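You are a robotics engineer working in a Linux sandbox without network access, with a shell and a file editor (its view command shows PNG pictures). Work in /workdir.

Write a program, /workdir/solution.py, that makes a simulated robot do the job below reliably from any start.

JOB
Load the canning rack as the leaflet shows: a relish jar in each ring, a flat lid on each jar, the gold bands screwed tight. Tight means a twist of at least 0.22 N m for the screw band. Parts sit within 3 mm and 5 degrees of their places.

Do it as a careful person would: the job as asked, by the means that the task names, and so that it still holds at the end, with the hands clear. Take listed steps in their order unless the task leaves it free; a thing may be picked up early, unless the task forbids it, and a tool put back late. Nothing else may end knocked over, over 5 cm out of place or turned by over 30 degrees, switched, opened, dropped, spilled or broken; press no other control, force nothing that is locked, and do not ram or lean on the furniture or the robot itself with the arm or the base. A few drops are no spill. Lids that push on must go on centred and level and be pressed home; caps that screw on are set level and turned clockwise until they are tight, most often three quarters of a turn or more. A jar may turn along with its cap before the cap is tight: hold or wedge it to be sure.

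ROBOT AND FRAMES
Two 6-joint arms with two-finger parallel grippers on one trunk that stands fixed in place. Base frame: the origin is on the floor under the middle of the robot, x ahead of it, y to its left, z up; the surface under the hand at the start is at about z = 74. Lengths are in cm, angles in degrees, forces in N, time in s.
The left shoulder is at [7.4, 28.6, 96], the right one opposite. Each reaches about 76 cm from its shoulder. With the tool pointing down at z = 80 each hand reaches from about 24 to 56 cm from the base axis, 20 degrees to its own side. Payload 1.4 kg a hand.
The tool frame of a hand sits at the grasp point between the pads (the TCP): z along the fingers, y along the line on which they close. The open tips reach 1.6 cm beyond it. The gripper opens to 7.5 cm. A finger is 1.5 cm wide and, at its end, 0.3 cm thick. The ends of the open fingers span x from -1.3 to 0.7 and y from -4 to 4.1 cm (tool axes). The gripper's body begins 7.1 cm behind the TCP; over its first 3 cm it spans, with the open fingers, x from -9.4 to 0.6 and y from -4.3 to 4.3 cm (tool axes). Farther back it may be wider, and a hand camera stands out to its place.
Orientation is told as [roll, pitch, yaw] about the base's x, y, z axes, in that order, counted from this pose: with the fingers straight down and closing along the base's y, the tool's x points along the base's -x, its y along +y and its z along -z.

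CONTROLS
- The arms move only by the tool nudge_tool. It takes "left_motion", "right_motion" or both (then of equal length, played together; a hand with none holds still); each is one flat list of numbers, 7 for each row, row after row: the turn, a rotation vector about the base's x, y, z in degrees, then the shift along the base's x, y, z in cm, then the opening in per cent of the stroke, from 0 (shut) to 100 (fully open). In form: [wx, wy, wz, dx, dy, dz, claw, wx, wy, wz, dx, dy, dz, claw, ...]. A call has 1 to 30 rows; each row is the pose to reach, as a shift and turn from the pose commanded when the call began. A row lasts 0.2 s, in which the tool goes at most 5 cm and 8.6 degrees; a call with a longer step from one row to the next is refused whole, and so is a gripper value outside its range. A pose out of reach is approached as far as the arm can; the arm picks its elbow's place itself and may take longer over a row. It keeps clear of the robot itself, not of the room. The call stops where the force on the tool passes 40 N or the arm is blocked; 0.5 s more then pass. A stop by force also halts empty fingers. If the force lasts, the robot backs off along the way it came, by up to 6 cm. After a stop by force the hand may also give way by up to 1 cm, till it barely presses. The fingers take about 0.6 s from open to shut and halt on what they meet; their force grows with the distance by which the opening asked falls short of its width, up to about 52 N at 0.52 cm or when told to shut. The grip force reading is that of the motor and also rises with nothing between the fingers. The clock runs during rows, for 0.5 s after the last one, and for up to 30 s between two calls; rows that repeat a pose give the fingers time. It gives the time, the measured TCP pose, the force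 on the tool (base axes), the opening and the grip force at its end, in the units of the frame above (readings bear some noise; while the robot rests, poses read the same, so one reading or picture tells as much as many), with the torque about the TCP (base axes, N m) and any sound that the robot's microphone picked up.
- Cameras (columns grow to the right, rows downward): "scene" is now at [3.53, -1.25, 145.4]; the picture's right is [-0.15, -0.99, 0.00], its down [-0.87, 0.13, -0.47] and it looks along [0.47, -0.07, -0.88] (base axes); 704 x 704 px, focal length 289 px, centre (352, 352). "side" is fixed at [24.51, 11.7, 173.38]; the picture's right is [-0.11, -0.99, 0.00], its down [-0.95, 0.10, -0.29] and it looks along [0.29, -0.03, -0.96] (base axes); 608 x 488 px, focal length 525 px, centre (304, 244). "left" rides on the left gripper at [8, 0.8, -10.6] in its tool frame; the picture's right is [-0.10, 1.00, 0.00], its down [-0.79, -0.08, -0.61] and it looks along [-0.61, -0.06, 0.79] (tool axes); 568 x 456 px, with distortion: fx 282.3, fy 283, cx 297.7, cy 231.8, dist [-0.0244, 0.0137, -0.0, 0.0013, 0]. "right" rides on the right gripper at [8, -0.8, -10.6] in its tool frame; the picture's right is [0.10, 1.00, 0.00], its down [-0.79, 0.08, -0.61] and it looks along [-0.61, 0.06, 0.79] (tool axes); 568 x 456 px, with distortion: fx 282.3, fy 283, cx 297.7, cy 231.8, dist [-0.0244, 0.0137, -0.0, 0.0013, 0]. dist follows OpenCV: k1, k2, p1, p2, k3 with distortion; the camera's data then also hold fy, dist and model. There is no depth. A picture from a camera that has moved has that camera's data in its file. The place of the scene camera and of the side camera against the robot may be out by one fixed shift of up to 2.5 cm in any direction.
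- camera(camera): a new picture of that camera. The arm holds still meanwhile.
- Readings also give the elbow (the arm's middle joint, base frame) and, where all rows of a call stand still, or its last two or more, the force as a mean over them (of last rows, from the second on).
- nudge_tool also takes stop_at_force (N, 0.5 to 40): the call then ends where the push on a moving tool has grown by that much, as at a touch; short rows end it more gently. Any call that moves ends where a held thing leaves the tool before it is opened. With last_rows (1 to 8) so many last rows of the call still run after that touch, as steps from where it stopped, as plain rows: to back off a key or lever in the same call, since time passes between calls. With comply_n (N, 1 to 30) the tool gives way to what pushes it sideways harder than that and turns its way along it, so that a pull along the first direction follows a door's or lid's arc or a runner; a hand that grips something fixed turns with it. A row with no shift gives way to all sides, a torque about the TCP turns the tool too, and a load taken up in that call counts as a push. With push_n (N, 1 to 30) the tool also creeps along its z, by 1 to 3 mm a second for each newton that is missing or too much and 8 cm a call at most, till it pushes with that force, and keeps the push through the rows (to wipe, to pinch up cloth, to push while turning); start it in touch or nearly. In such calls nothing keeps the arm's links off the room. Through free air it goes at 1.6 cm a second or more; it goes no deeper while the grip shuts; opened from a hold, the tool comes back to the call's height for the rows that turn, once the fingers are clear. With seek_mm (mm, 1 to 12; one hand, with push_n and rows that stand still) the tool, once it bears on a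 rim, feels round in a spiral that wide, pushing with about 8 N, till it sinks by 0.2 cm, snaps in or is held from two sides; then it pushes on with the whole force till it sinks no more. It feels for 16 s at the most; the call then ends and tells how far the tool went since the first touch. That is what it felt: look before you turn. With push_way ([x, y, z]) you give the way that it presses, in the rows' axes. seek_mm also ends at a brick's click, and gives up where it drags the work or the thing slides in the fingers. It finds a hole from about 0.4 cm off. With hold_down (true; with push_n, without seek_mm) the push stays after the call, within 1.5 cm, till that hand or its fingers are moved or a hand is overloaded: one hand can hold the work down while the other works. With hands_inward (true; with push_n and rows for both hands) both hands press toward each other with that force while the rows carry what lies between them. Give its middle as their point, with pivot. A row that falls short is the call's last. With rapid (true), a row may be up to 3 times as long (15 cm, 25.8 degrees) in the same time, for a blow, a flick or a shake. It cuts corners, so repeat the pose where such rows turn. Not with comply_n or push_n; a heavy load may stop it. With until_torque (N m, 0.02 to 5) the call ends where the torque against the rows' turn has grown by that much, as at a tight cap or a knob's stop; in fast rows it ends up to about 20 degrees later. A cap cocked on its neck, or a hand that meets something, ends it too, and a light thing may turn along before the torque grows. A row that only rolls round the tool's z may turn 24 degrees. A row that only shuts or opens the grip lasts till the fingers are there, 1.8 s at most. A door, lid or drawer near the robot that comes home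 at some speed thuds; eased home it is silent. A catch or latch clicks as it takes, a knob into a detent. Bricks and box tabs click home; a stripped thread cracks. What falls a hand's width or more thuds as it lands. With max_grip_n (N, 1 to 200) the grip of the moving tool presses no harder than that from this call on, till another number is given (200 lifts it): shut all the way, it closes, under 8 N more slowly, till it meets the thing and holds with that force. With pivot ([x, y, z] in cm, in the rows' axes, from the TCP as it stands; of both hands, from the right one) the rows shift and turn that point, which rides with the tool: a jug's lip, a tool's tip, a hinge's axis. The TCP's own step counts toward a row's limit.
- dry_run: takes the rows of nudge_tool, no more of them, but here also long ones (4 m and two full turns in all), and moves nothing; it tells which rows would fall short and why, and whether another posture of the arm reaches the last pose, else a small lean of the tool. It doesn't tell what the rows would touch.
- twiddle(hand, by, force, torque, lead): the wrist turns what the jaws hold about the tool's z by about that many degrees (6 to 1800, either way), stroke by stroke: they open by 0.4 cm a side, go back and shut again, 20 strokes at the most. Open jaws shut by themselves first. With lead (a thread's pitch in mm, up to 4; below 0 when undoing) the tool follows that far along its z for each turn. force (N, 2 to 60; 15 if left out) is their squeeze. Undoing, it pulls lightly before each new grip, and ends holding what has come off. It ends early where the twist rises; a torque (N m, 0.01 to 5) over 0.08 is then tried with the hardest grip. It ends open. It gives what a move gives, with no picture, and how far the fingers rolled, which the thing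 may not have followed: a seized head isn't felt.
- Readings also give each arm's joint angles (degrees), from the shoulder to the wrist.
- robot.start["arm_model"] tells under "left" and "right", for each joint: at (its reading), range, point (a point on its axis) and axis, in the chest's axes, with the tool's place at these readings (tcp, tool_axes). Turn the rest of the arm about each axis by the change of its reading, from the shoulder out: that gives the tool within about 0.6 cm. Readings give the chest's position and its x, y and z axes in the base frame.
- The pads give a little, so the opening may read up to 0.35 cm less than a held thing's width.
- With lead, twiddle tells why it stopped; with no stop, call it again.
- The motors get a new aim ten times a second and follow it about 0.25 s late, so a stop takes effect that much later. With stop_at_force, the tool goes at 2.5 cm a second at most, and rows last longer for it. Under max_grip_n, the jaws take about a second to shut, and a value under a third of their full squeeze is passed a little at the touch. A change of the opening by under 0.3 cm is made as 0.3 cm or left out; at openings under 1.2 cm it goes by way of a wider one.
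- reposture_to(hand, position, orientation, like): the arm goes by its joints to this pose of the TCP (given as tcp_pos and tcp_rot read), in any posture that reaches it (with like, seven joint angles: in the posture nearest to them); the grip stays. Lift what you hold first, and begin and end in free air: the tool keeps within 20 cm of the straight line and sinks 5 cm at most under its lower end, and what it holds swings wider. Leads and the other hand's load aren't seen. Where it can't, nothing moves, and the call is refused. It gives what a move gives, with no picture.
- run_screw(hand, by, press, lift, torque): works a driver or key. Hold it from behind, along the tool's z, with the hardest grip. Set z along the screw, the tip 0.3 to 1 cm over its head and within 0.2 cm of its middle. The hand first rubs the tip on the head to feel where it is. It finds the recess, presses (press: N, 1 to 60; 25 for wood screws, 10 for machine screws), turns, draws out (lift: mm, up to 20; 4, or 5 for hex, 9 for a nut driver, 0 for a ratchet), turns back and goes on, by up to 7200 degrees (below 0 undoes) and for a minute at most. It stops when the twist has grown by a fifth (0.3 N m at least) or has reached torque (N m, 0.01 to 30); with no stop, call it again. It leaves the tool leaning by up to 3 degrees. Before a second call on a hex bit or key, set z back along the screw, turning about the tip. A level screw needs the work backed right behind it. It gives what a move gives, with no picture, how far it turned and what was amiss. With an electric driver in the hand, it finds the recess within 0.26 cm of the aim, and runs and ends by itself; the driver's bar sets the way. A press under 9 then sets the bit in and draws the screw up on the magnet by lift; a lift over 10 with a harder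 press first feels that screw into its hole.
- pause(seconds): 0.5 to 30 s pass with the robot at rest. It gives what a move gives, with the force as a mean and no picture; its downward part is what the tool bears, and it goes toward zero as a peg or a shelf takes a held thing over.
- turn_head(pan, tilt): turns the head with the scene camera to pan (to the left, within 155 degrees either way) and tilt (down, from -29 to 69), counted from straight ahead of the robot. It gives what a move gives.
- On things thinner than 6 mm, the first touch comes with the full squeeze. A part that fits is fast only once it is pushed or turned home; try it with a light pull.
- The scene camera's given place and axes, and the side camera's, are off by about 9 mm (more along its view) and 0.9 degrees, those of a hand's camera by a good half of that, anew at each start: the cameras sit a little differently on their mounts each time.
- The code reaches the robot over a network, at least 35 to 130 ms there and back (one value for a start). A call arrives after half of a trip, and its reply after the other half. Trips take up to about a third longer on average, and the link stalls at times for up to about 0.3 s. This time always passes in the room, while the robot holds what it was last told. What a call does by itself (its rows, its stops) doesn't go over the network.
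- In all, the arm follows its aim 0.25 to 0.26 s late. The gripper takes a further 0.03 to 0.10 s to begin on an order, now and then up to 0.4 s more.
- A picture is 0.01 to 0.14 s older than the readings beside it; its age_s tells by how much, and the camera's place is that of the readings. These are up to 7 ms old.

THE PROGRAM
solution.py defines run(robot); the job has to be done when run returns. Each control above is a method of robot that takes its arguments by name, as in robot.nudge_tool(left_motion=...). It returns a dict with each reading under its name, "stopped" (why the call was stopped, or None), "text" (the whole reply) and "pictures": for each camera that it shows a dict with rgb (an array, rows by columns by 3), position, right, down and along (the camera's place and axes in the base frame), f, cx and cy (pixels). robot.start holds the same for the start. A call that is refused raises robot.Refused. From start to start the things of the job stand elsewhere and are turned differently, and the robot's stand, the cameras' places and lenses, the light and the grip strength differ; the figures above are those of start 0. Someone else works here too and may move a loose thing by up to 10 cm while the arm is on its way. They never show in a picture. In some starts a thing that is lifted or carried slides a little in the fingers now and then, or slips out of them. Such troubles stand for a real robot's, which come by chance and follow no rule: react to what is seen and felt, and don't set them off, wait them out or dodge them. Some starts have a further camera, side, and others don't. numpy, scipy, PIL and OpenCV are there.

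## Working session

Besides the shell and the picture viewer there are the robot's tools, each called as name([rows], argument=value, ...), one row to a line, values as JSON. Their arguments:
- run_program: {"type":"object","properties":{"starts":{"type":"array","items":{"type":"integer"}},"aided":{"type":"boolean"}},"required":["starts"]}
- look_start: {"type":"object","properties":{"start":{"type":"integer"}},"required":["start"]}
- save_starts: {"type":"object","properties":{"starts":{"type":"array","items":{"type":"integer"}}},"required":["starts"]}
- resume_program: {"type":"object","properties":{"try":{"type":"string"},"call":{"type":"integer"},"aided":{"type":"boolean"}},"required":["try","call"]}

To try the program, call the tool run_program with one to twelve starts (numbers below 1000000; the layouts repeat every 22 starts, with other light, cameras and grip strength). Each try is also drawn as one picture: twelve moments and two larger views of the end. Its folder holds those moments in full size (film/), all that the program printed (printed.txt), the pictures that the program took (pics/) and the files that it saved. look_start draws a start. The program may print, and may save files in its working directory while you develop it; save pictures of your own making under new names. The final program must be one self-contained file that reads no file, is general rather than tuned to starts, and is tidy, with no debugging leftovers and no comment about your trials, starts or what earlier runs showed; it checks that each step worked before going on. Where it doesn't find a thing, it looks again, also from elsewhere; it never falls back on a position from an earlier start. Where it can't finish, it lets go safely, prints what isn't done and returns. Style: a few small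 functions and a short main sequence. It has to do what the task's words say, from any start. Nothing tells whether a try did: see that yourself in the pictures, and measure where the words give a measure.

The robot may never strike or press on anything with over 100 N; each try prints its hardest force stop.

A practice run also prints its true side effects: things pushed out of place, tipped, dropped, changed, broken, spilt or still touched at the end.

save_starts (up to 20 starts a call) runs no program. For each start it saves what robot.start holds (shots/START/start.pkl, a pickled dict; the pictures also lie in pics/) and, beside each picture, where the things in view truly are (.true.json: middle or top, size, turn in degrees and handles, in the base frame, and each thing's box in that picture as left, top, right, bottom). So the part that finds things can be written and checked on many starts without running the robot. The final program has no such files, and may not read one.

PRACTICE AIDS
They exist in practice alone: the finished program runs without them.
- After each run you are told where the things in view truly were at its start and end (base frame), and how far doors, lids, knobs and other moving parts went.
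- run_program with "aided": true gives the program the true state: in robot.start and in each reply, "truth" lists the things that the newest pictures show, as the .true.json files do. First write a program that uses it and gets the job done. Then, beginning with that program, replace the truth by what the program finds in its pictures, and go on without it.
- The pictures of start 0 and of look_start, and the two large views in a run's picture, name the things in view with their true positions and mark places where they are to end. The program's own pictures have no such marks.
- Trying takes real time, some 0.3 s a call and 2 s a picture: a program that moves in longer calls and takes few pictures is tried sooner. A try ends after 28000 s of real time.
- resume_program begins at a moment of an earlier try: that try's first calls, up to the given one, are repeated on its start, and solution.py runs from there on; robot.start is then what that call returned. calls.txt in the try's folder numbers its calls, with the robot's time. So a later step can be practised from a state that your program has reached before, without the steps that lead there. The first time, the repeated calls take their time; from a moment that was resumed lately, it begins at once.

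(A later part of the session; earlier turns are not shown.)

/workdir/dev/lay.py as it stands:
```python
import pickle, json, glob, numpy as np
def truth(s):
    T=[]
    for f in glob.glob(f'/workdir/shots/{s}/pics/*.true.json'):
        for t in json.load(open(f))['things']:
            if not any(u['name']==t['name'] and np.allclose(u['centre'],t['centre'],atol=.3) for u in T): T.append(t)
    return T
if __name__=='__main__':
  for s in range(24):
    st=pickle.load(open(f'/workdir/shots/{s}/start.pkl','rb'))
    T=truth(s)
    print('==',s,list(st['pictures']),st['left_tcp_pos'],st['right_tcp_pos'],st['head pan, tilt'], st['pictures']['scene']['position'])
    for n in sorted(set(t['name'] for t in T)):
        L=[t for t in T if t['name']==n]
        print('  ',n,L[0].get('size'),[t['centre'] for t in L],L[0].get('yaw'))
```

View /workdir/view/a.png

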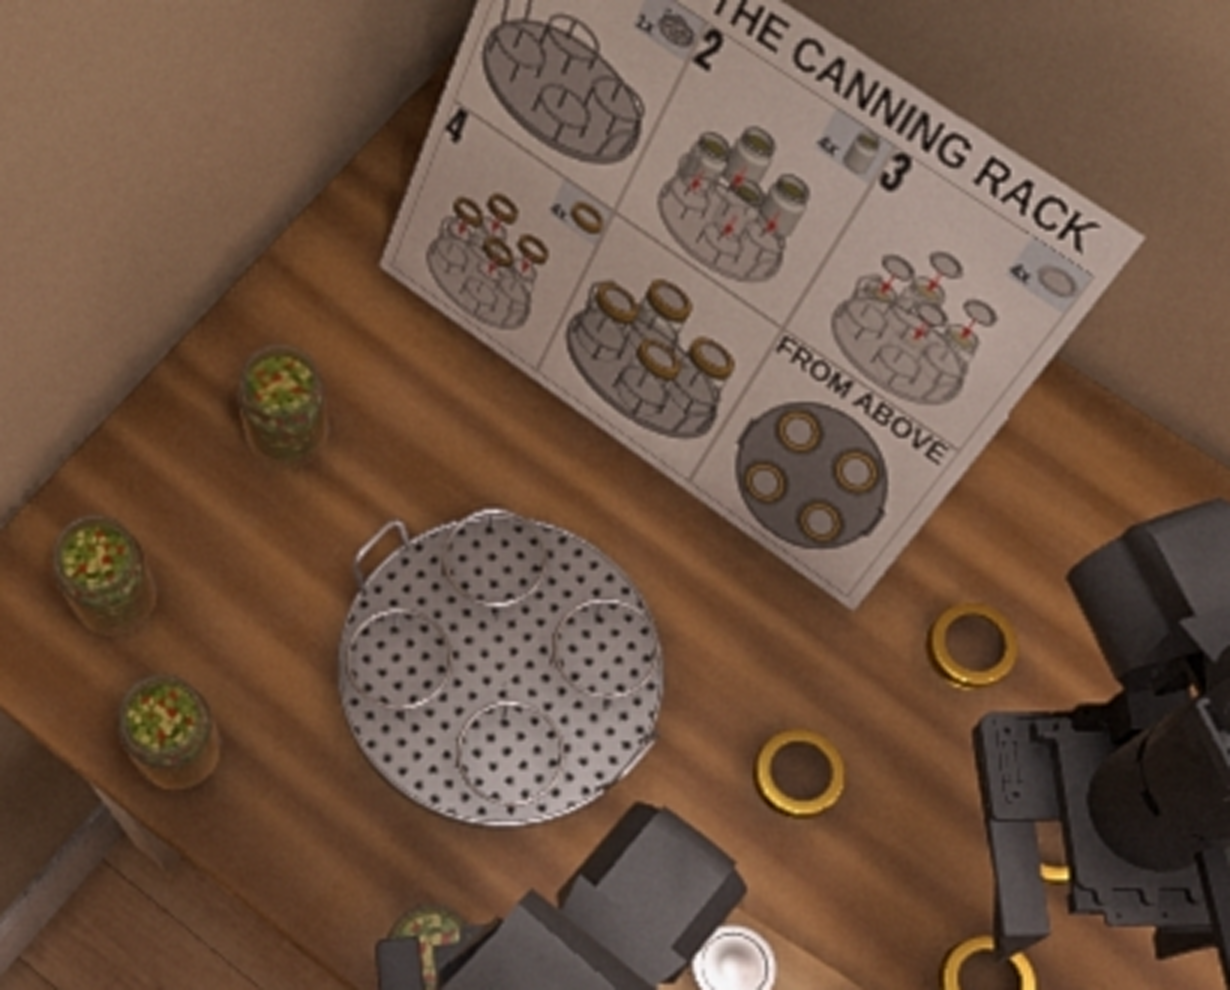

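View /workdir/view/b.png

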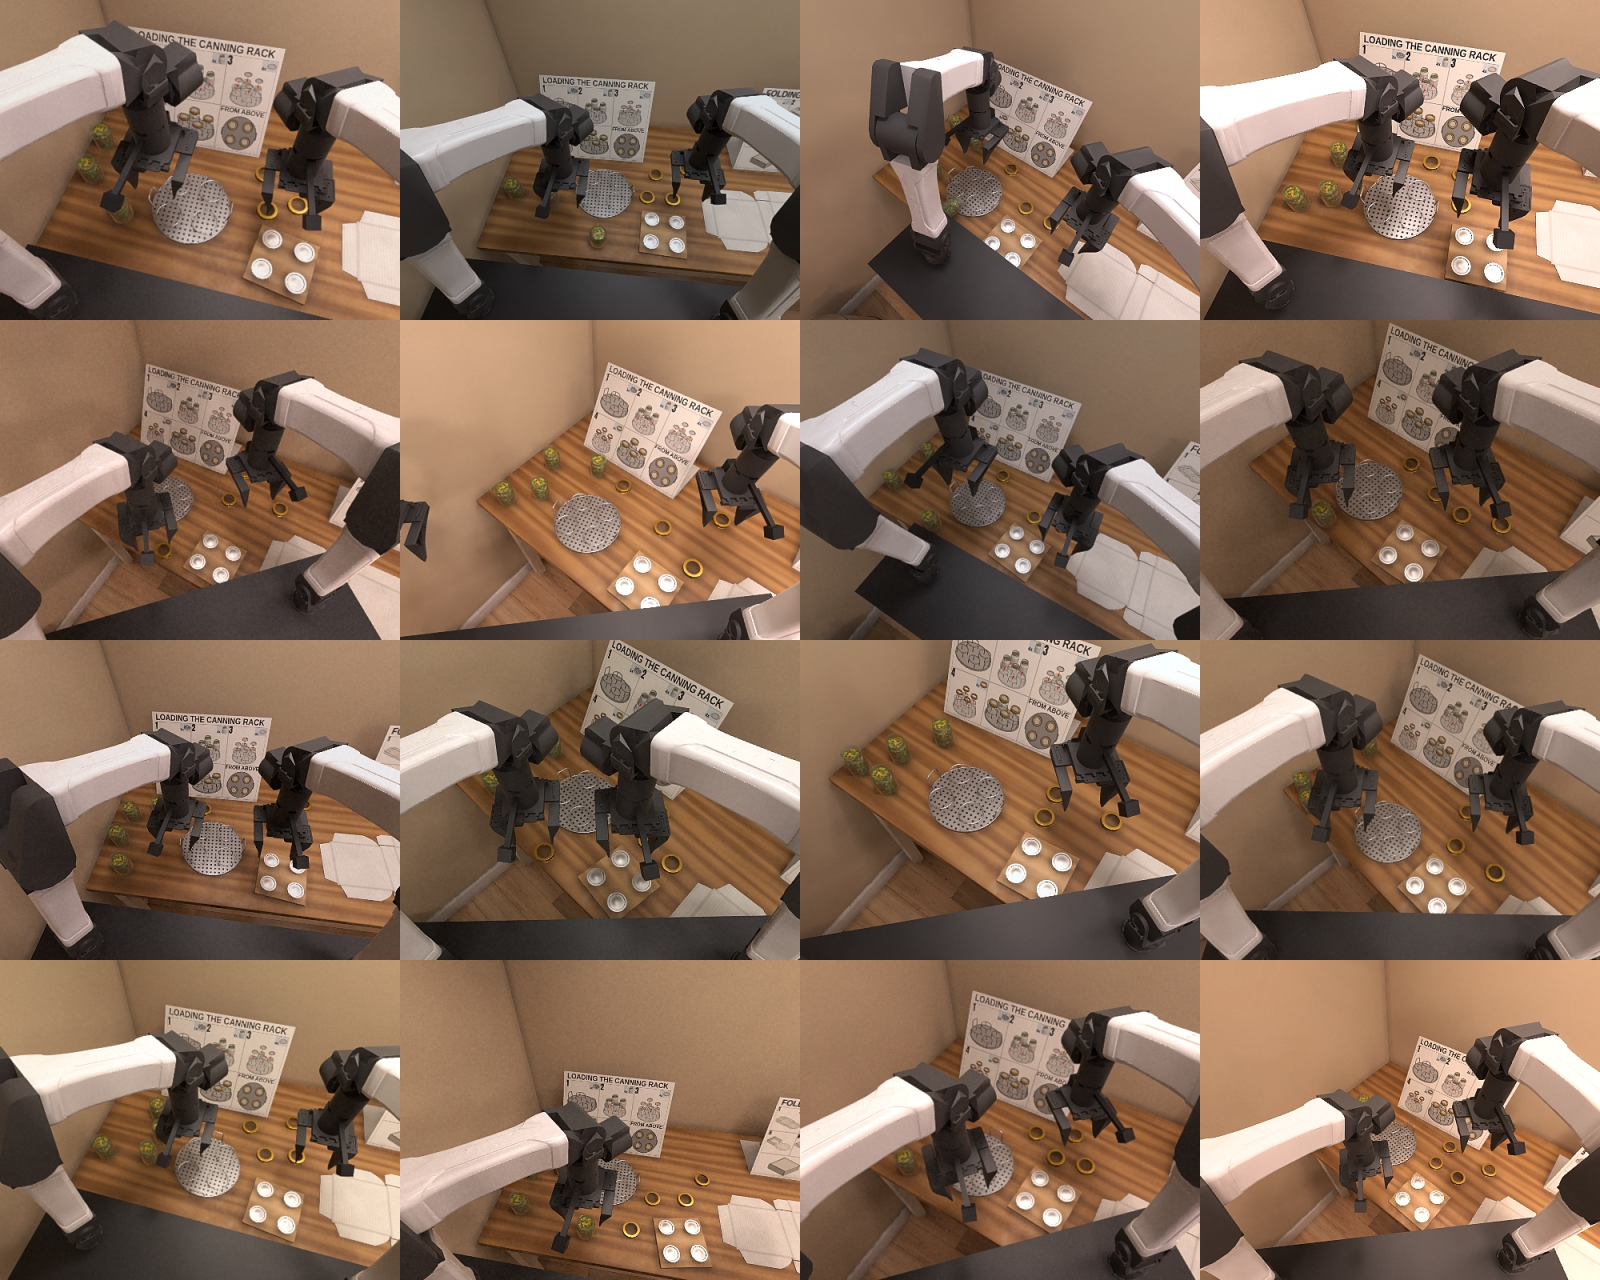

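look_start(start=3)

```text
time_s: 0.0
left_tcp_pos: [33.51, 39.62, 95.69]
left_tcp_rot: [-0.3, -0.1, -0.3]
left_wrist_force: [-0.2, 0.0, 0.3]
left_moment: [0.0, -0.02, 0.0]
left_grip_width: 7.49
left_grasp_force: 0.0
left_joint angles: [-16.8, 13.5, 0.0, 94.6, 71.9, 89.7, -17.2]
left_elbow: [13.8, 32.4, 121.72]
right_tcp_pos: [27.12, 3.23, 95.83]
right_tcp_rot: [-0.1, -0.2, 0.3]
right_wrist_force: [-0.8, -0.3, -0.4]
right_moment: [0.0, 0.01, -0.03]
right_grip_width: 7.49
right_grasp_force: 0.1
right_joint angles: [52.6, 33.9, 0.0, 65.5, 80.6, 90.2, 52.3]
right_elbow: [16.21, -16.69, 117.9]
chest position: [-0.01, 0.0, 95.99]
chest axes: [[1.0, 0.0004, 0.0], [-0.0004, 1.0, 0.0], [0.0, 0.0, 1.0]]
head pan, tilt: [37.0, 60.2]
pictures: runs/003_start3/pics/000_scene.png, runs/003_start3/pics/000_right.png, runs/003_start3/pics/000_left.png, runs/003_start3/pics/000_side.png
```

View /workdir/runs/003_start3/pics/000_side.png

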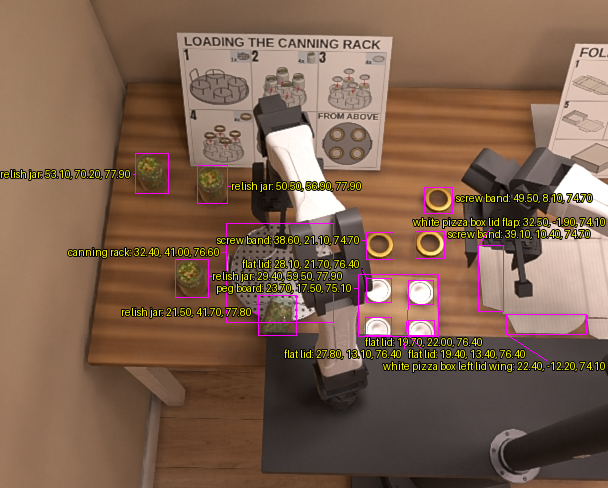

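View /workdir/runs/003_start3/pics/000_left.png

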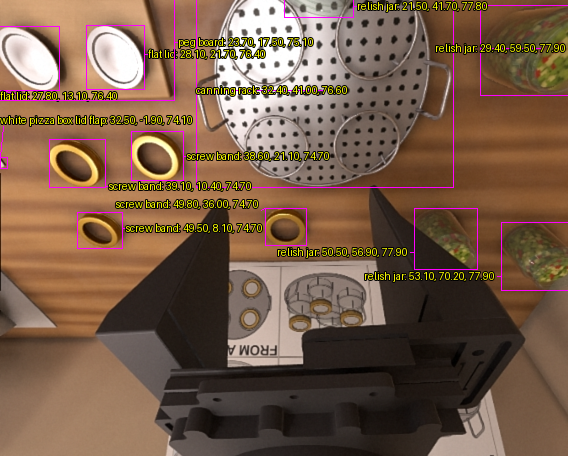

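```bash
cd /workdir; python3 -c "
import cv2,numpy as np,pickle
for s in range(40):
    st=pickle.load(open(f'shots/{s}/start.pkl','rb'))
    print(s,[(c,p['rgb'].shape[:2],round(p['f'])) for c,p in st['pictures'].items()], st['pictures']['side']['position'] if 'side' in st['pictures'] else None)
ims=[cv2.imread(f'shots/{s}/pics/000_left.png') for s in [1,2,3,4,7,9]]
cv2.imwrite('view/b.png',np.vstack([np.hstack(ims[i*3:i*3+3]) for i in range(2)]))
"
```

```text
0 [('scene', (704, 704), 289), ('right', (456, 568), 282), ('left', (456, 568), 282), ('side', (488, 608), 525)] [ 24.51  11.7  173.38]
1 [('scene', (704, 704), 352), ('right', (456, 568), 282), ('left', (456, 568), 282), ('side', (488, 608), 548)] [  9.03  26.25 172.77]
2 [('scene', (704, 704), 266), ('right', (456, 568), 282), ('left', (456, 568), 282), ('side', (488, 608), 624)] [ 20.09  27.28 177.01]
3 [('scene', (704, 704), 269), ('right', (456, 568), 282), ('left', (456, 568), 282), ('side', (488, 608), 670)] [-16.14  35.13 204.61]
4 [('scene', (704, 704), 325), ('right', (456, 568), 282), ('left', (456, 568), 282), ('side', (488, 608), 566)] [ 67.09  25.14 177.45]
5 [('scene', (704, 704), 279), ('right', (456, 568), 282), ('left', (456, 568), 282), ('side', (488, 608), 531)] [ 83.38  -6.75 174.88]
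6 [('scene', (704, 704), 320), ('right', (456, 568), 282), ('left', (456, 568), 282), ('side', (488, 608), 670)] [ 34.58  15.27 184.61]
7 [('scene', (704, 704), 271), ('right', (456, 568), 282), ('left', (456, 568), 282), ('side', (488, 608), 670)] [-10.45  44.51 208.53]
8 [('scene', (704, 704), 324), ('right', (456, 568), 282), ('left', (456, 568), 282), ('side', (488, 608), 502)] [ 62.    10.73 182.3 ]
9 [('scene', (704, 704), 273), ('right', (456, 568), 282), ('left', (456, 568), 282), ('side', (488, 608), 414)] [ 57.49 -10.11 181.16]
10 [('scene', (704, 704), 351), ('right', (456, 568), 282), ('left', (456, 568), 282), ('side', (488, 608), 670)] [ 84.15   4.36 205.57]
11 [('scene', (704, 704), 358), ('right', (456, 568), 282), ('left', (456, 568), 282), ('side', (488, 608), 632)] [ 35.44  18.33 183.63]
12 [('scene', (704, 704), 313), ('right', (456, 568), 282), ('left', (456, 568), 282), ('side', (488, 608), 483)] [ 32.42  24.77 176.96]
13 [('scene', (704, 704), 297), ('right', (456, 568), 282), ('left', (456, 568), 282), ('side', (488, 608), 605)] [ 67.28  13.43 175.83]
14 [('scene', (704, 704), 283), ('right', (456, 568), 282), ('left', (456, 568), 282), ('side', (488, 608), 670)] [  4.31  17.42 209.55]
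15 [('scene', (704, 704), 326), ('right', (456, 568), 282), ('left', (456, 568), 282), ('side', (488, 608), 670)] [ 24.22  13.53 171.8 ]
16 [('scene', (704, 704), 267), ('right', (456, 568), 282), ('left', (456, 568), 282), ('side', (488, 608), 632)] [ 25.87   9.79 178.77]
17 [('scene', (704, 704), 287), ('right', (456, 568), 282), ('left', (456, 568), 282), ('side', (488, 608), 670)] [ 66.34   4.63 210.41]
18 [('scene', (704, 704), 303), ('right', (456, 568), 282), ('left', (456, 568), 282), ('side', (488, 608), 670)] [  5.87 -26.05 208.2 ]
19 [('scene', (704, 704), 282), ('right', (456, 568), 282), ('left', (456, 568), 282), ('side', (488, 608), 508)] [ 44.34  32.   177.67]
20 [('scene', (704, 704), 332), ('right', (456, 568), 282), ('left', (456, 568), 282), ('side', (488, 608), 670)] [ 44.86  42.8  180.15]
21 [('scene', (704, 704), 279), ('right', (456, 568), 282), ('left', (456, 568), 282), ('side', (488, 608), 562)] [  9.78  37.79 173.06]
22 [('scene', (704, 704), 307), ('right', (456, 568), 282), ('left', (456, 568), 282), ('side', (488, 608), 497)] [ 49.68  30.71 177.2 ]
23 [('scene', (704, 704), 273), ('right', (456, 568), 282), ('left', (456, 568), 282), ('side', (488, 608), 514)] [ 36.26  33.47 176.48]
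24 [('scene', (704, 704), 366), ('right', (456, 568), 282), ('left', (456, 568), 282), ('side', (488, 608), 670)] [ 34.49   5.78 182.45]
25 [('scene', (704, 704), 294), ('right', (456, 568), 282), ('left', (456, 568), 282), ('side', (488, 608), 533)] [ 11.71  20.8  174.95]
26 [('scene', (704, 704), 265), ('right', (456, 568), 282), ('left', (456, 568), 282), ('side', (488, 608), 549)] [ 12.2   25.84 178.53]
27 [('scene', (704, 704), 342), ('right', (456, 568), 282), ('left', (456, 568), 282), ('side', (488, 608), 566)] [ 49.88  31.89 179.47]
28 [('scene', (704, 704), 356), ('right', (456, 568), 282), ('left', (456, 568), 282), ('side', (488, 608), 623)] [ 19.26  16.01 174.55]
29 [('scene', (704, 704), 346), ('right', (456, 568), 282), ('left', (456, 568), 282), ('side', (488, 608), 567)] [ 55.65  50.14 179.05]
30 [('scene', (704, 704), 348), ('right', (456, 568), 282), ('left', (456, 568), 282), ('side', (488, 608), 636)] [ 47.55  45.6  178.12]
31 [('scene', (704, 704), 263), ('right', (456, 568), 282), ('left', (456, 568), 282), ('side', (488, 608), 476)] [ 20.93  22.91 178.54]
32 [('scene', (704, 704), 292), ('right', (456, 568), 282), ('left', (456, 568), 282), ('side', (488, 608), 509)] [ 44.7   24.81 176.31]
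33 [('scene', (704, 704), 363), ('right', (456, 568), 282), ('left', (456, 568), 282), ('side', (488, 608), 670)] [ 22.4   19.89 212.23]
34 [('scene', (704, 704), 310), ('right', (456, 568), 282), ('left', (456, 568), 282), ('side', (488, 608), 539)] [ 24.13  11.97 179.36]
35 [('scene', (704, 704), 335), ('right', (456, 568), 282), ('left', (456, 568), 282), ('side', (488, 608), 524)] [ 47.46  17.37 180.2 ]
36 [('scene', (704, 704), 293), ('right', (456, 568), 282), ('left', (456, 568), 282), ('side', (488, 608), 535)] [ 56.86  -8.88 178.17]
37 [('scene', (704, 704), 292), ('right', (456, 568), 282), ('left', (456, 568), 282), ('side', (488, 608), 670)] [ 26.66  17.63 171.47]
38 [('scene', (704, 704), 351), ('right', (456, 568), 282), ('left', (456, 568), 282), ('side', (488, 608), 534)] [ 59.91  -4.46 181.25]
39 [('scene', (704, 704), 268), ('right', (456, 568), 282), ('left', (456, 568), 282), ('side', (488, 608), 520)] [ 30.39   9.81 176.81]
```

View /workdir/view/b.png

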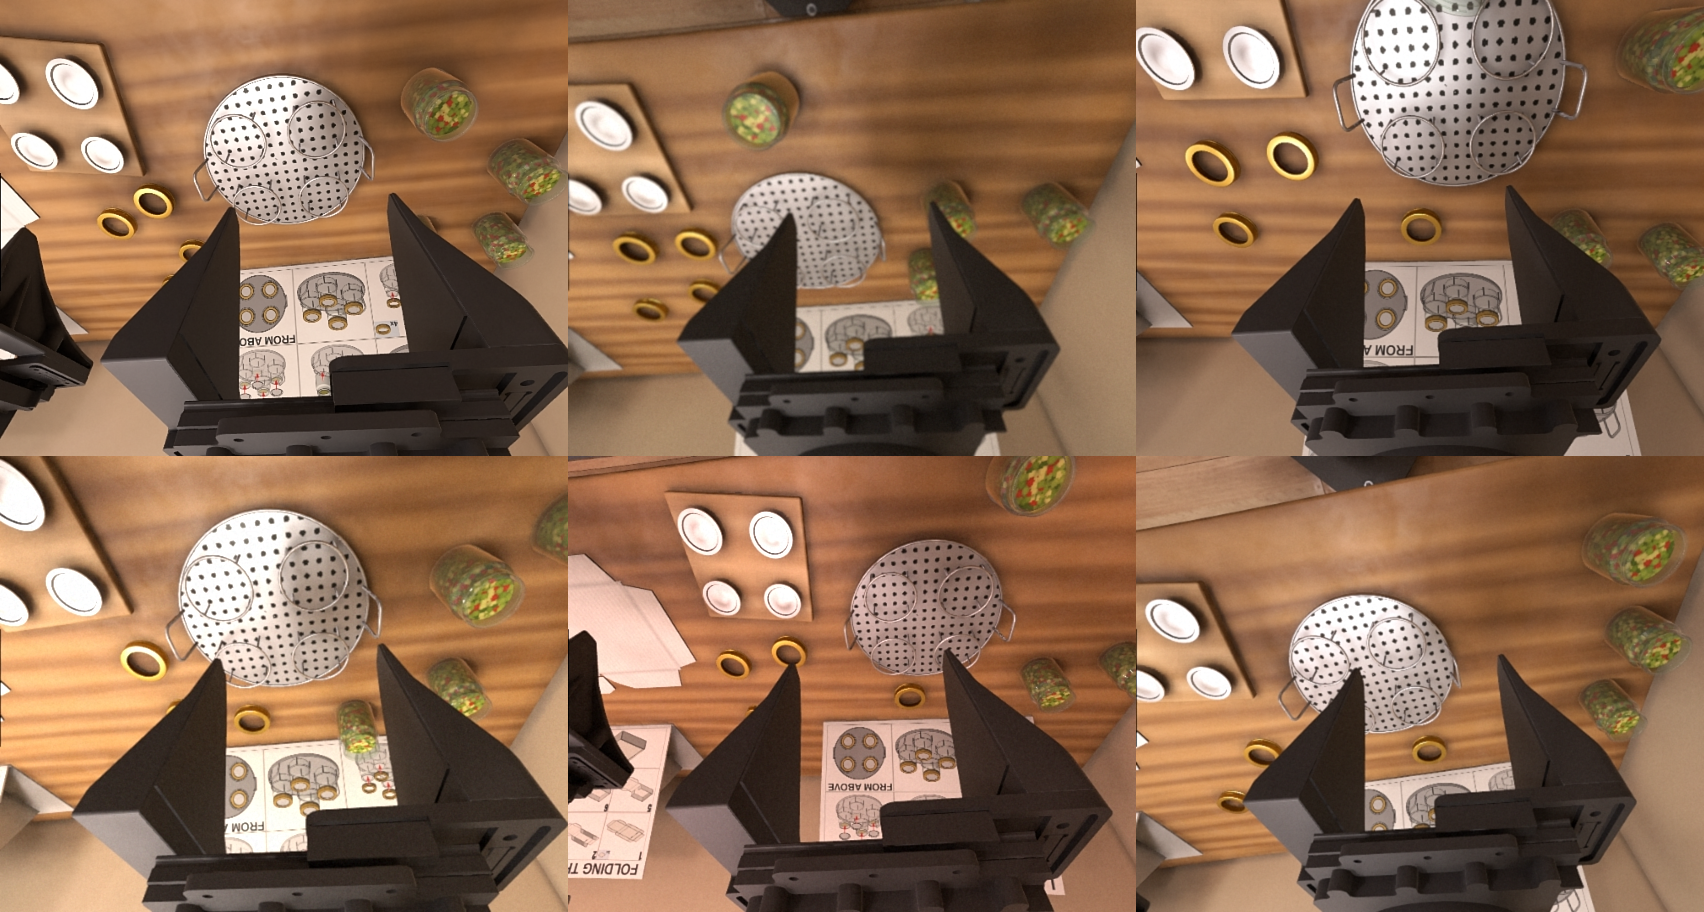

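```bash
cd /workdir; python3 -c "
import sys; sys.path.insert(0,'dev')
from lay import *
for s in (3,25):
    for t in truth(s):
        if t['name'] in('canning rack','relish jar'): print(t)
for s in range(40):
    for t in truth(s):
        if t['name'] not in('canning rack','relish jar','flat lid','screw band','peg board') and 'pizza box l' not in t['name'] and 'pizza box r' not in t['name']: print(s,t)
import cv2
a=cv2.imread('shots/3/pics/000_side.png')[190:370,160:400]
b=cv2.imread('shots/25/pics/000_side.png')
c=cv2.imread('shots/25/pics/000_left.png')
cv2.imwrite('view/a.png',np.hstack([cv2.resize(a,(650,488),interpolation=cv2.INTER_CUBIC),b,cv2.resize(c,(608,488))]))
"
```

```text
{'name': 'canning rack', 'centre': [32.4, 41.0, 76.6], 'size': [23.0, 21.9, 5.3], 'yaw': -90.0, 'tilt': 0, 'foot_top_z': [74.0, 79.3], 'box': [226, 223, 333, 322]}
{'name': 'relish jar', 'centre': [29.4, 59.5, 77.9], 'size': [5.9, 5.9, 7.8], 'yaw': 49.0, 'tilt': 0, 'foot_top_z': [74.0, 81.8], 'box': [175, 259, 208, 297]}
{'name': 'relish jar', 'centre': [50.5, 56.9, 77.9], 'size': [5.9, 5.9, 7.8], 'yaw': 121.0, 'tilt': 0, 'foot_top_z': [74.0, 81.8], 'box': [197, 165, 227, 203]}
{'name': 'relish jar', 'centre': [21.5, 41.7, 77.8], 'size': [5.9, 5.9, 7.8], 'yaw': -102.0, 'tilt': 74, 'foot_top_z': [73.3, 82.3], 'box': [258, 295, 296, 335]}
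{'name': 'relish jar', 'centre': [53.1, 70.2, 77.9], 'size': [5.9, 5.9, 7.8], 'yaw': -21.0, 'tilt': 0, 'foot_top_z': [74.0, 81.8], 'box': [135, 153, 168, 193]}
{'name': 'canning rack', 'centre': [32.4, 41.0, 76.6], 'size': [23.0, 21.9, 5.3], 'yaw': -90.0, 'tilt': 0, 'foot_top_z': [74.0, 79.3], 'box': [226, 203, 317, 302]}
{'name': 'relish jar', 'centre': [29.4, 59.5, 77.9], 'size': [5.9, 5.9, 7.8], 'yaw': 49.0, 'tilt': 0, 'foot_top_z': [74.0, 81.8], 'box': [153, 189, 186, 228]}
{'name': 'relish jar', 'centre': [50.5, 56.9, 77.9], 'size': [5.9, 5.9, 7.8], 'yaw': 121.0, 'tilt': 0, 'foot_top_z': [74.0, 81.8]}
{'name': 'relish jar', 'centre': [21.5, 41.7, 77.8], 'size': [5.9, 5.9, 7.8], 'yaw': -102.0, 'tilt': 74, 'foot_top_z': [73.3, 82.3], 'box': [225, 264, 251, 302]}
{'name': 'relish jar', 'centre': [53.1, 70.2, 77.9], 'size': [5.9, 5.9, 7.8], 'yaw': -21.0, 'tilt': 0, 'foot_top_z': [74.0, 81.8], 'box': [177, 69, 210, 112]}
4 {'name': 'canning leaflet', 'centre': [72.0, 10.2, 87.3], 'size': [42.0, 19.3, 26.5], 'yaw': -92.0, 'tilt': 0, 'foot_top_z': [74.0, 100.5], 'box': [49, 328, 354, 488]}
```

View /workdir/view/a.png

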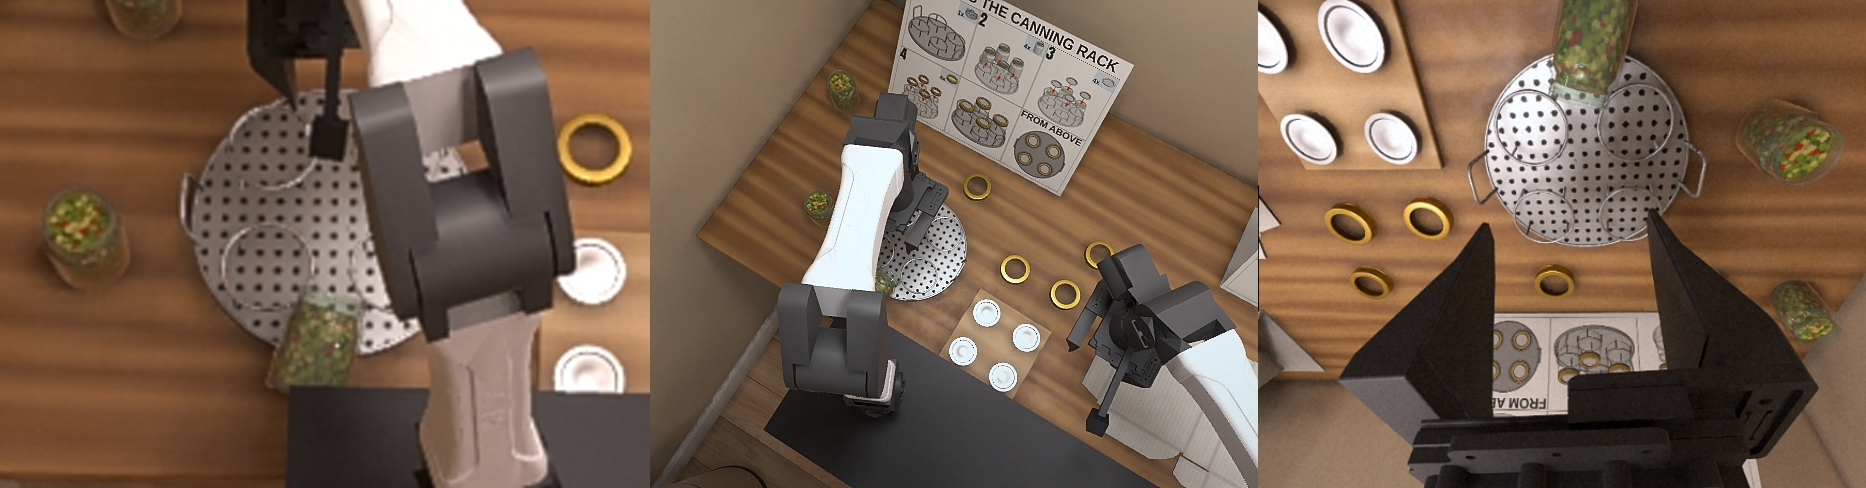

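```bash
cd /workdir; cat > dev/kin0.py <<'E'
import pickle, numpy as np
from scipy.spatial.transform import Rotation as Ro
np.set_printoptions(precision=3,suppress=True,linewidth=150)
def chain(m,q):
    R=np.eye(3); t=np.zeros(3); P=[];A=[]
    for at,p,a,qi in zip(m['at'],m['point'],m['axis'],q):
        p=np.array(p);a=np.array(a)
        P.append(R@p+t);A.append(R@a)
        if np.linalg.norm(a)<.5: continue
        r=Ro.from_rotvec(a/np.linalg.norm(a)*np.radians(qi-at)).as_matrix()
        t=R@(p-r@p)+t; R=R@r
    return np.array(P),np.array(A),R@np.array(m['tcp'])+t,R@np.array(m['tool_axes']).T
for s in (0,5):
  st=pickle.load(open(f'shots/{s}/start.pkl','rb'))
  for h in('left','right'):
    P,A,t,R=chain(st['arm_model'][h],[0,0,0,90,90,90,0])
    print(h);print(np.hstack([P,A]));print(t);print(R)
E
python3 dev/kin0.py
```

```text
left
[[ 6.    30.    -4.09   0.     0.    -1.   ]
 [ 8.001 29.994  0.    -0.     1.     0.   ]
 [ 8.001 29.994  0.     0.     0.     0.   ]
 [ 8.001 29.991 26.399 -0.     1.    -0.   ]
 [32.504 29.997 32.399 -0.     1.    -0.   ]
 [36.455 30.    24.997  1.     0.    -0.   ]
 [32.497 29.995 21.469  0.    -0.     1.   ]]
[28.095 29.994  8.37 ]
[[-1. -0. -0.]
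 [-0.  1.  0.]
 [ 0.  0. -1.]]
right
[[  6.    -30.     -4.09    0.      0.      1.   ]
 [  8.001 -29.996   0.      0.      1.      0.   ]
 [  8.001 -29.996   0.      0.      0.      0.   ]
 [  7.999 -29.997  26.401   0.      1.      0.   ]
 [ 32.501 -29.998  32.398   0.      1.      0.   ]
 [ 36.454 -30.005  24.994  -1.      0.     -0.   ]
 [ 32.497 -30.003  21.468   0.     -0.     -1.   ]]
[ 28.097 -29.997   8.367]
[[-1.  0.  0.]
 [ 0.  1. -0.]
 [-0. -0. -1.]]
left
[[ 6.    30.    -4.09   0.     0.    -1.   ]
 [ 8.003 29.996  0.     0.     1.     0.   ]
 [ 8.003 29.996  0.     0.     0.     0.   ]
 [ 7.995 29.997 26.399  0.     1.     0.   ]
 [32.508 29.997 32.397  0.     1.     0.   ]
 [36.451 30.004 24.994  1.    -0.    -0.   ]
 [32.501 30.003 21.467  0.     0.     1.   ]]
[28.096 30.001  8.371]
[[-1.  0. -0.]
 [-0.  1. -0.]
 [ 0.  0. -1.]]
right
[[  6.    -30.     -4.09    0.      0.      1.   ]
 [  8.001 -30.002   0.      0.      1.      0.   ]
 [  8.001 -30.002   0.      0.      0.      0.   ]
 [  8.001 -29.994  26.404   0.      1.      0.   ]
 [ 32.506 -30.001  32.396   0.      1.     -0.   ]
 [ 36.455 -30.002  24.999  -1.      0.      0.   ]
 [ 32.501 -30.005  21.466  -0.      0.     -1.   ]]
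[ 28.096 -30.      8.371]
[[-1.  0. -0.]
 [ 0.  1.  0.]
 [ 0.  0. -1.]]
```

```bash
cd /workdir; cat > dev/lib0.py <<'E'
import pickle, time
import numpy as np
from scipy.spatial.transform import Rotation as Ro
np.set_printoptions(precision=2,suppress=True,linewidth=170)
R0=np.diag([-1.,1,-1])
def rv(v): return Ro.from_rotvec(np.radians(np.array(v,float))).as_matrix()
def tov(R): return np.degrees(Ro.from_matrix(R).as_rotvec())
def ori(yaw,pitch=0): return rv([0,0,yaw])@rv([0,-pitch,0])@R0
LOG=[]
class Arm:
    def __init__(s,robot,h):
        s.robot=robot;s.h=h;s.take(robot.start);s.cp,s.cR=s.p.copy(),s.R.copy();s.claw=100
    def take(s,r):
        h=s.h;s.r=r
        s.p=np.array(r[h+'_tcp_pos']);s.R=Ro.from_euler('xyz',r[h+'_tcp_rot'],degrees=True).as_matrix()@R0
        s.f=np.array(r[h+'_wrist_force']);s.m=np.array(r[h+'_moment']);s.w=r[h+'_grip_width'];s.q=np.array(r[h+'_joint angles'])
    def go(s,p=None,R=None,claw=None,step=3,turn=6,hold=0,tag='',**kw):
        p=s.cp if p is None else np.array(p,float);R=s.cR if R is None else R
        if claw is not None:s.claw=claw
        d=p-s.cp;w=tov(R@s.cR.T)
        n=int(max(1,np.ceil(np.linalg.norm(d)/step),np.ceil(np.linalg.norm(w)/turn)))
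        if n+hold>30:
            s.go(s.cp+d/2,rv(w/2)@s.cR,claw,step,turn,**kw); return s.go(p,R,claw,step,turn,hold,tag,**kw)
        rows=[]
        for i in list(range(1,n+1))+[n]*hold: rows+=[*(w*i/n),*(d*i/n),s.claw]
        r=s.robot.nudge_tool(**{s.h+'_motion':[float(x) for x in rows]},**kw)
        s.take(r);s.cp,s.cR=p,R
        print(f"{tag} t={r['time_s']} {s.h} p{s.p} err{s.p-p} rerr{tov(s.R@R.T)} f{s.f} m{s.m} w{s.w} g{r[s.h+'_grasp_force']} q{s.q}",r['stopped'] or '',list(r.get('pictures',{})))
        LOG.append(dict(kind='go',h=s.h,cp=p,cR=R,r={k:v for k,v in r.items() if k!='pictures'},tag=tag))
        if r['stopped']: s.cp,s.cR=s.p.copy(),s.R.copy()
        return r
def snap(robot,cam,tag=''):
    r=robot.camera(camera=cam)
    LOG.append(dict(kind='pic',cam=cam,r=r,tag=tag))
    return r
def dump():
    pickle.dump(LOG,open('log.pkl','wb'))
def things(r,name): return [t for t in r['truth'] if t['name']==name] if isinstance(r['truth'],list) else [t for t in r['truth']['things'] if t['name']==name]
E
cat > dev/e1.py <<'E'
def run(robot):
    try:
        print(type(robot.start['truth']), str(robot.start['truth'])[:300])
        L=Arm(robot,'left');Rr=Arm(robot,'right')
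        c=np.array(things(robot.start,'canning rack')[0]['centre'])
        r=Rr.go([28,-35,98],ori(0));print(r['text']);print(r.keys())
        for k,(dx,dy,z,yaw,pitch) in enumerate([(0,0,95,0,0),(3,0,88,0,0),(0,0,84,0,-20),(0,0,88,-30,-35),(0,0,88,-90,-10),(0,0,88,45,-10),(0,0,86,0,20),(3,0,88,0,0),(3,0,88.2,0,0),(3,0.2,88.2,0,0)]):
            L.go([c[0]+dx,c[1]+dy,z],ori(yaw,pitch),hold=2)
            r=snap(robot,'left')
        print(r['text']);print(r.keys())
        snap(robot,'scene');snap(robot,'side')
        for cl in(80,60,0):
            L.go(claw=cl,hold=2);snap(robot,'left')
    finally: dump()
E
cat dev/lib0.py dev/e1.py > solution.py
```

```text
(no output)
```

run_program(starts=[1], aided=true)

```text
start 1: the program ran to its end; ended at 32 s after 29 calls; force stops 0; side effects: none; picture: runs/004_start1/film.png
truly, at the start (base frame, cm): canning rack middle [39.0, 12.0, 76.6], turned -88.0 degrees; relish jar middle [42.5, 43.0, 77.9], turned 112.0 degrees; flat lid middle [25.9, -9.6, 76.4], turned -101.0 degrees; relish jar middle [54.9, 44.2, 77.9], turned -173.0 degrees; flat lid middle [24.3, -18.1, 76.4], turned -101.0 degrees; relish jar middle [32.6, 30.0, 77.9], turned 137.0 degrees; flat lid middle [34.1, -11.1, 76.4], turned -101.0 degrees; relish jar middle [53.8, 31.5, 77.9], turned 34.0 degrees; flat lid middle [32.5, -19.6, 76.4], turned -101.0 degrees; screw band middle [43.0, -9.0, 74.7], turned -90.0 degrees; screw band middle [46.6, -17.3, 74.7], turned -85.0 degrees; screw band middle [54.9, -6.8, 74.7], turned 86.0 degrees; screw band middle [63.6, -14.1, 74.7], turned 141.0 degrees; peg board middle [29.2, -14.6, 75.1], turned -101.0 degrees; white pizza box lid flap middle [37.5, -31.9, 74.1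], turned to 0.0 degrees (shut 90.0, open 0.0); white pizza box left lid wing middle [27.4, -42.2, 74.1], turned to 0.0 degrees (shut 90.0, open 0.0)
truly, at the end (base frame, cm): canning rack middle [39.0, 12.0, 76.6], turned -88.0 degrees; relish jar middle [42.5, 43.0, 77.9], turned 112.0 degrees; flat lid middle [25.9, -9.6, 76.4], turned -101.0 degrees; relish jar middle [54.9, 44.2, 77.9], turned -173.0 degrees; flat lid middle [24.3, -18.1, 76.4], turned -101.0 degrees; relish jar middle [32.6, 30.0, 77.9], turned 137.0 degrees; flat lid middle [34.1, -11.1, 76.4], turned -101.0 degrees; relish jar middle [53.8, 31.5, 77.9], turned 34.0 degrees; flat lid middle [32.5, -19.6, 76.4], turned -101.0 degrees; screw band middle [43.0, -9.0, 74.7], turned -90.0 degrees; screw band middle [46.6, -17.3, 74.7], turned -85.0 degrees; screw band middle [54.9, -6.8, 74.7], turned 86.0 degrees; screw band middle [63.6, -14.1, 74.7], turned 141.0 degrees; white pizza box left lid wing middle [27.4, -42.2, 74.1], turned to 0.0 degrees (shut 90.0, open 0.0); white pizza box lid flap middle [37.5, -31.9, 74.1], turned to 0.0 degrees (shut 90.0, open 0.0); white pizza box lid middle [37.5, -42.5, 74.1], turned to 0.0 degrees (shut 90.0, open 0.0)
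truly, parts that move: white pizza box lid flap turns from 90 (shut) to 0 (open) degrees: 0 at the start, 0 to 0 on the way, 0 at the end; white pizza box left lid wing turns from 90 (shut) to 0 (open) degrees: 0 at the start, 0 to 0 on the way, 0 at the end; white pizza box lid turns from 90 (shut) to 0 (open) degrees: 0 at the start, 0 to 0 on the way, 0 at the end
ht joints allow a turn about the tool's z of", 'chest position', 'chest axes', 'head pan, tilt', 'truth', 'pictures'])
 t=4.5 left p[38.65 11.92 95.16] err[-0.35 -0.08  0.16] rerr[0.1 0.5 0.1] f[-2.9  0.9 -1.2] m[0.04 0.01 0.05] w7.49 g0.0 q[25.9 32.6  0.  69.1 78.8 89.9 26. ]  []
 t=6.3 left p[42.02 11.86 88.29] err[ 0.02 -0.14  0.29] rerr[-0.2 -0.2 -0. ] f[-1.   0.   0.8] m[0.01 0.03 0.02] w7.49 g0.1 q[24.1 40.7  0.  71.4 67.5 89.9 24.2]  []
 t=8.3 left p[38.95 11.95 84.12] err[-0.05 -0.05  0.12] rerr[ 0.28 -0.3  -0.  ] f[-2.8  0.8  0.5] m[ 0.02 -0.04  0.  ] w7.49 g0.1 q[23.  56.6  0.  59.1 82.7 82.6 21.8]  []
 t=9.4 left p[38.9  12.1  84.58] err[-0.1   0.1  -3.42] rerr[ -3.68 -12.8   26.19] f[0.9 0.  0.1] m[ 0.03 -0.01  0.  ] w7.49 g0.0 q[23.3 59.4  0.  53.7 87.6 83.  18.4]  []
 t=12.8 left p[38.87 12.18 84.33] err[-0.13  0.18 -3.67] rerr[-12.37   7.84  24.92] f[ 1.4 -1.6  0.3] m[ 0.01  0.04 -0.02] w7.49 g0.0 q[ 28.8  41.    0.   80.8  64.   81.6 -37.5]  []
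 t=18.6 left p[38.83 12.04 84.45] err[-0.17  0.04 -3.55] rerr[  3.34 -14.19  24.4 ] f[ 2.5 -0.6 -0.1] m[-0.02  0.04 -0.05] w7.49 g0.0 q[ 22.2  20.2   0.  113.6  36.2  90.6  90.8]  []
 t=21.6 left p[38.94 12.17 82.5 ] err[-0.06  0.17 -3.5 ] rerr[-18.78 -12.74  17.7 ] f[0.6 0.1 0.2] m[0.02 0.02 0.02] w7.49 g0.1 q[ 26.7  12.9   0.  135.2  -3.3  96.9  46.1]  []
 t=23.7 left p[41.73 12.05 84.57] err[-0.27  0.05 -3.43] rerr[-11.68 -12.98  22.96] f[-1.9 -0.1  0. ] m[ 0.01 -0.03  0.03] w7.49 g0.1 q[ 21.1  25.4   0.  105.5  31.9  87.2  44.6]  []
 t=25.1 left p[41.81 11.97 84.69] err[-0.19 -0.03 -3.51] rerr[-11.78 -13.    22.95] f[-2.   0.   0.5] m[ 0.05  0.03 -0.02] w7.49 g0.2 q[ 21.1  25.4   0.  105.2  32.1  87.2  44.7]  []
 t=26.5 left p[41.89 12.14 84.72] err[-0.11 -0.06 -3.48] rerr[-11.76 -13.1   22.93] f[-0.4 -0.7 -0.3] m[-0.01  0.01  0.07] w7.49 g0.0 q[ 20.9  25.4   0.  105.2  32.1  87.1  44.4]  []
taken
dict_keys(['stopped', 'text', 'taken', 'truth', 'pictures'])
 t=28.4 left p[41.81 12.23 84.72] err[-0.19  0.03 -3.48] rerr[-11.62 -12.76  22.99] f[-1.2  0.6  0. ] m[ 0.01 -0.02  0.01] w6.02 g0.0 q[ 20.8  25.4   0.  105.2  32.5  87.1  44.4]  []
 t=30.0 left p[41.79 12.22 84.71] err[-0.21  0.02 -3.49] rerr[-11.63 -12.83  22.68] f[-0.1  0.   0. ] m[ 0.   -0.03  0.  ] w4.51 g0.0 q[ 20.8  25.4   0.  105.2  32.4  87.1  44.1]  []
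 t=31.8 left p[41.8  12.18 84.69] err[-0.2  -0.02 -3.51] rerr[-11.73 -12.85  22.67] f[-0.3  1.5 -0.7] m[-0.02  0.   -0.04] w0.0 g37.5 q[ 20.8  25.4   0.  105.3  32.2  87.   44.1]  []
```

```bash
cd /workdir; ls runs/004_start1 runs/004_start1/pics; head -c 2500 runs/004_start1/printed.txt; cat runs/004_start1/calls.txt | cut -c1-200 | head -14; python3 -c "
import pickle
L=pickle.load(open('runs/004_start1/log.pkl','rb'))
g=[l for l in L if l['kind']=='go']
print(g[4]['r']['text'])
"
```

```text
runs/004_start1:
calls.txt
film
film.png
log.pkl
pics
printed.txt
solution.py

runs/004_start1/pics:
000_left.json
000_left.png
000_right.json
000_right.png
000_scene.json
000_scene.png
000_side.json
000_side.png
003_left.json
003_left.png
006_left.json
006_left.png
008_left.json
008_left.png
010_left.json
010_left.png
013_left.json
013_left.png
016_left.json
016_left.png
018_left.json
018_left.png
021_left.json
021_left.png
023_left.json
023_left.png
025_left.json
025_left.png
026_scene.json
026_scene.png
027_side.json
027_side.png
029_left.json
029_left.png
031_left.json
031_left.png
034_left.json
034_left.png
<class 'list'> [{'name': 'canning rack', 'centre': [39.0, 12.0, 76.6], 'size': [23.0, 21.9, 5.3], 'yaw': -88.0, 'tilt': 0, 'foot_top_z': [74.0, 79.3]}, {'name': 'relish jar', 'centre': [42.5, 43.0, 77.9], 'size': [5.9, 5.9, 7.8], 'yaw': 112.0, 'tilt': 0, 'foot_top_z': [74.0, 81.8]}, {'name': 'flat lid', 'centre': 
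 t=2.5 right p[ 28.19 -34.99  97.84] err[ 0.19  0.01 -0.16] rerr[-0.3 -0.   0.3] f[-1.5  1.6 -2.6] m[-0.03 -0.04 -0.05] w7.49 g0.2 q[-10.4  -0.4   0.  105.4  75.   90.2 -10.8]  []
time_s: 2.5
left_tcp_pos: [29.2, 16.21, 100.52]
left_tcp_rot: [-0.1, 0.1, 0.0]
left_wrist_force: [-0.3, -0.1, -0.6]
left_moment: [0.01, -0.03, 0.0]
left_grip_width: 7.49
left_grasp_force: 0.0
left_joint angles: [26.5, 8.2, 0.0, 90.1, 81.8, 89.9, 26.5]
left_elbow: [11.19, 27.41, 122.09]
right_tcp_pos: [28.19, -34.99, 97.84]
right_tcp_rot: [-0.3, 0.0, 0.3]
right_wrist_force: [-1.5, 1.6, -2.6]
right_moment: [-0.03, -0.04, -0.05]
right_grip_width: 7.49
right_grasp_force: 0.2
right_joint angles: [-10.4, -0.4, 0.0, 105.4, 75.0, 90.2, -10.8]
right_elbow: [7.81, -30.3, 122.38]
right joints allow a turn about the tool's z of: [140.0, -110.0]
chest position: [0.01, -0.01, 96.01]
chest axes: [[1.0, 0.0, 0.0], [0.0, 1.0, 0.0], [0.0, 0.0, 1.0]]
head pan, tilt: [13.2, 62.3]
dict_keys(['stopped', 'text', 'time_s', 'left_tcp_pos', 'left_tcp_rot', 'left_wrist_force', 'left_moment', 'left_grip_width', 'left_grasp_force', 'left_joint angles', 'left_elbow', 'right_tcp_pos', 'right_tcp_rot', 'right_wrist_force', 'right_moment', 'right_grip_width', 'right_grasp_force', 'right_joint angles', 'right_elbow', "right joints allow a turn about the tool's z of", 'chest position', 'chest axes', 'head pan, tilt', 'truth', 'pictures'])
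 t=4.5 left p[38.65 11.92 95.16] err[-0.35 -0.08  0.16] rerr[0.1 0.5 0.1] f[-2.9  0.9 -1.2] m[0.04 0.01 0.05] w7.49 g0.0 q[25.9 32.6  0.  69.1 78.8 89.9 26. ]  []
 t=6.3 left p[42.02 11.86 88.29] err[ 0.02 -0.14  0.29] rerr[-0.2 -0.2 -0. ] f[-1.   0.   0.8] m[0.01 0.03 0.02] w7.49 g0.1 q[24.1 40.7  0.  71.4 67.5 89.9 24.2]  []
 t=8.3 left p[38.95 11.95 84.12] err[-0.05 -0.05  0.12] rerr[ 0.28 -0.3  -0.  ] f[-2.8  0.8  0.5] m[ 0.02 -0.04  0.  ] w7.49 g0.1 q[23.  56.6  0.  59.1 82.7 82.6 21.8]  []
 t=9.4 left p[38.9  12.1  84.58] err[-0.1   0.1  -3.42] rerr[ -3.68 -12.8   26.19] f[0.9 0.  0.1] m[ 0.03 -0.01  0.  ] w7.49 g0.0 q[23.3 59.4  0.  53.7 87.6 83.  18.4]  []
 t=12.8 left p[38.87 12.18 84.33] err[-0.13  0.18 -3.67] rerr[-12.37   7.84  24.92] f[ 1.4 -1.6  0.3] m[ 0.1 2.5 s nudge_tool
2 4.5 s nudge_tool
3 4.6 s camera
4 6.3 s nudge_tool
5 6.5 s camera
6 8.3 s nudge_tool
7 8.4 s camera
8 9.4 s nudge_tool
9 9.6 s camera
10 12.8 s nudge_tool
11 13.0 s camera
12 18.6 s nudge_tool
13 18.7 s camera
14 21.6 s nudge_tool
time_s: 9.4
left_tcp_pos: [38.9, 12.1, 84.58]
left_tcp_rot: [0.2, 21.8, -3.6]
left_wrist_force: [0.9, 0.0, 0.1]
left_moment: [0.03, -0.01, 0.0]
left_grip_width: 7.49
left_grasp_force: 0.0
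left_joint angles: [23.3, 59.4, 0.0, 53.7, 87.6, 83.0, 18.4]
left_elbow: [28.68, 20.18, 109.38]
left hand out of reach, approached as far as the arm can: row 2 (row 2: joint 4 at its end (1 is at the shoulder); short by 0.8 cm and 6.0 degrees)
right_tcp_pos: [28.17, -35.02, 97.85]
right_tcp_rot: [-0.3, 0.0, 0.2]
right_wrist_force: [1.0, 0.4, -0.2]
right_moment: [-0.02, -0.02, -0.04]
right_grip_width: 7.49
right_grasp_force: 0.0
right_joint angles: [-10.5, -0.5, 0.0, 105.4, 75.0, 90.3, -10.8]
right_elbow: [7.81, -30.3, 122.38]
left joints allow a turn about the tool's z of: [140.0, -100.0]
chest position: [0.01, -0.01, 96.01]
chest axes: [[1.0, 0.0, 0.0], [0.0, 1.0, 0.0], [0.0, 0.0, 1.0]]
head pan, tilt: [13.2, 62.4]
```

```bash
cd /workdir; cat > dev/mont.py <<'E'
import sys,cv2,numpy as np
def mont(fs,out,cols=3,scale=1.0):
    ims=[cv2.imread(f) if isinstance(f,str) else f for f in fs]
    h=max(i.shape[0] for i in ims);w=max(i.shape[1] for i in ims)
    ims=[cv2.copyMakeBorder(i,0,h-i.shape[0],0,w-i.shape[1],cv2.BORDER_CONSTANT) for i in ims]
    for i,f in zip(ims,fs):
        if isinstance(f,str): cv2.putText(i,f.split('/')[-1][:-4],(5,18),0,.6,(0,255,255),2)
    while len(ims)%cols: ims.append(np.zeros_like(ims[0]))
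    m=np.vstack([np.hstack(ims[i:i+cols]) for i in range(0,len(ims),cols)])
    if scale!=1: m=cv2.resize(m,None,fx=scale,fy=scale,interpolation=cv2.INTER_AREA if scale<1 else cv2.INTER_CUBIC)
    cv2.imwrite(out,m)
if __name__=='__main__': mont(sys.argv[3:],'/workdir/view/a.png',int(sys.argv[1]),float(sys.argv[2]))
E
cd runs/004_start1/pics; python3 /workdir/dev/mont.py 3 1 006_left.png 008_left.png 013_left.png 016_left.png 018_left.png 034_left.png
```

```text
(no output)
```

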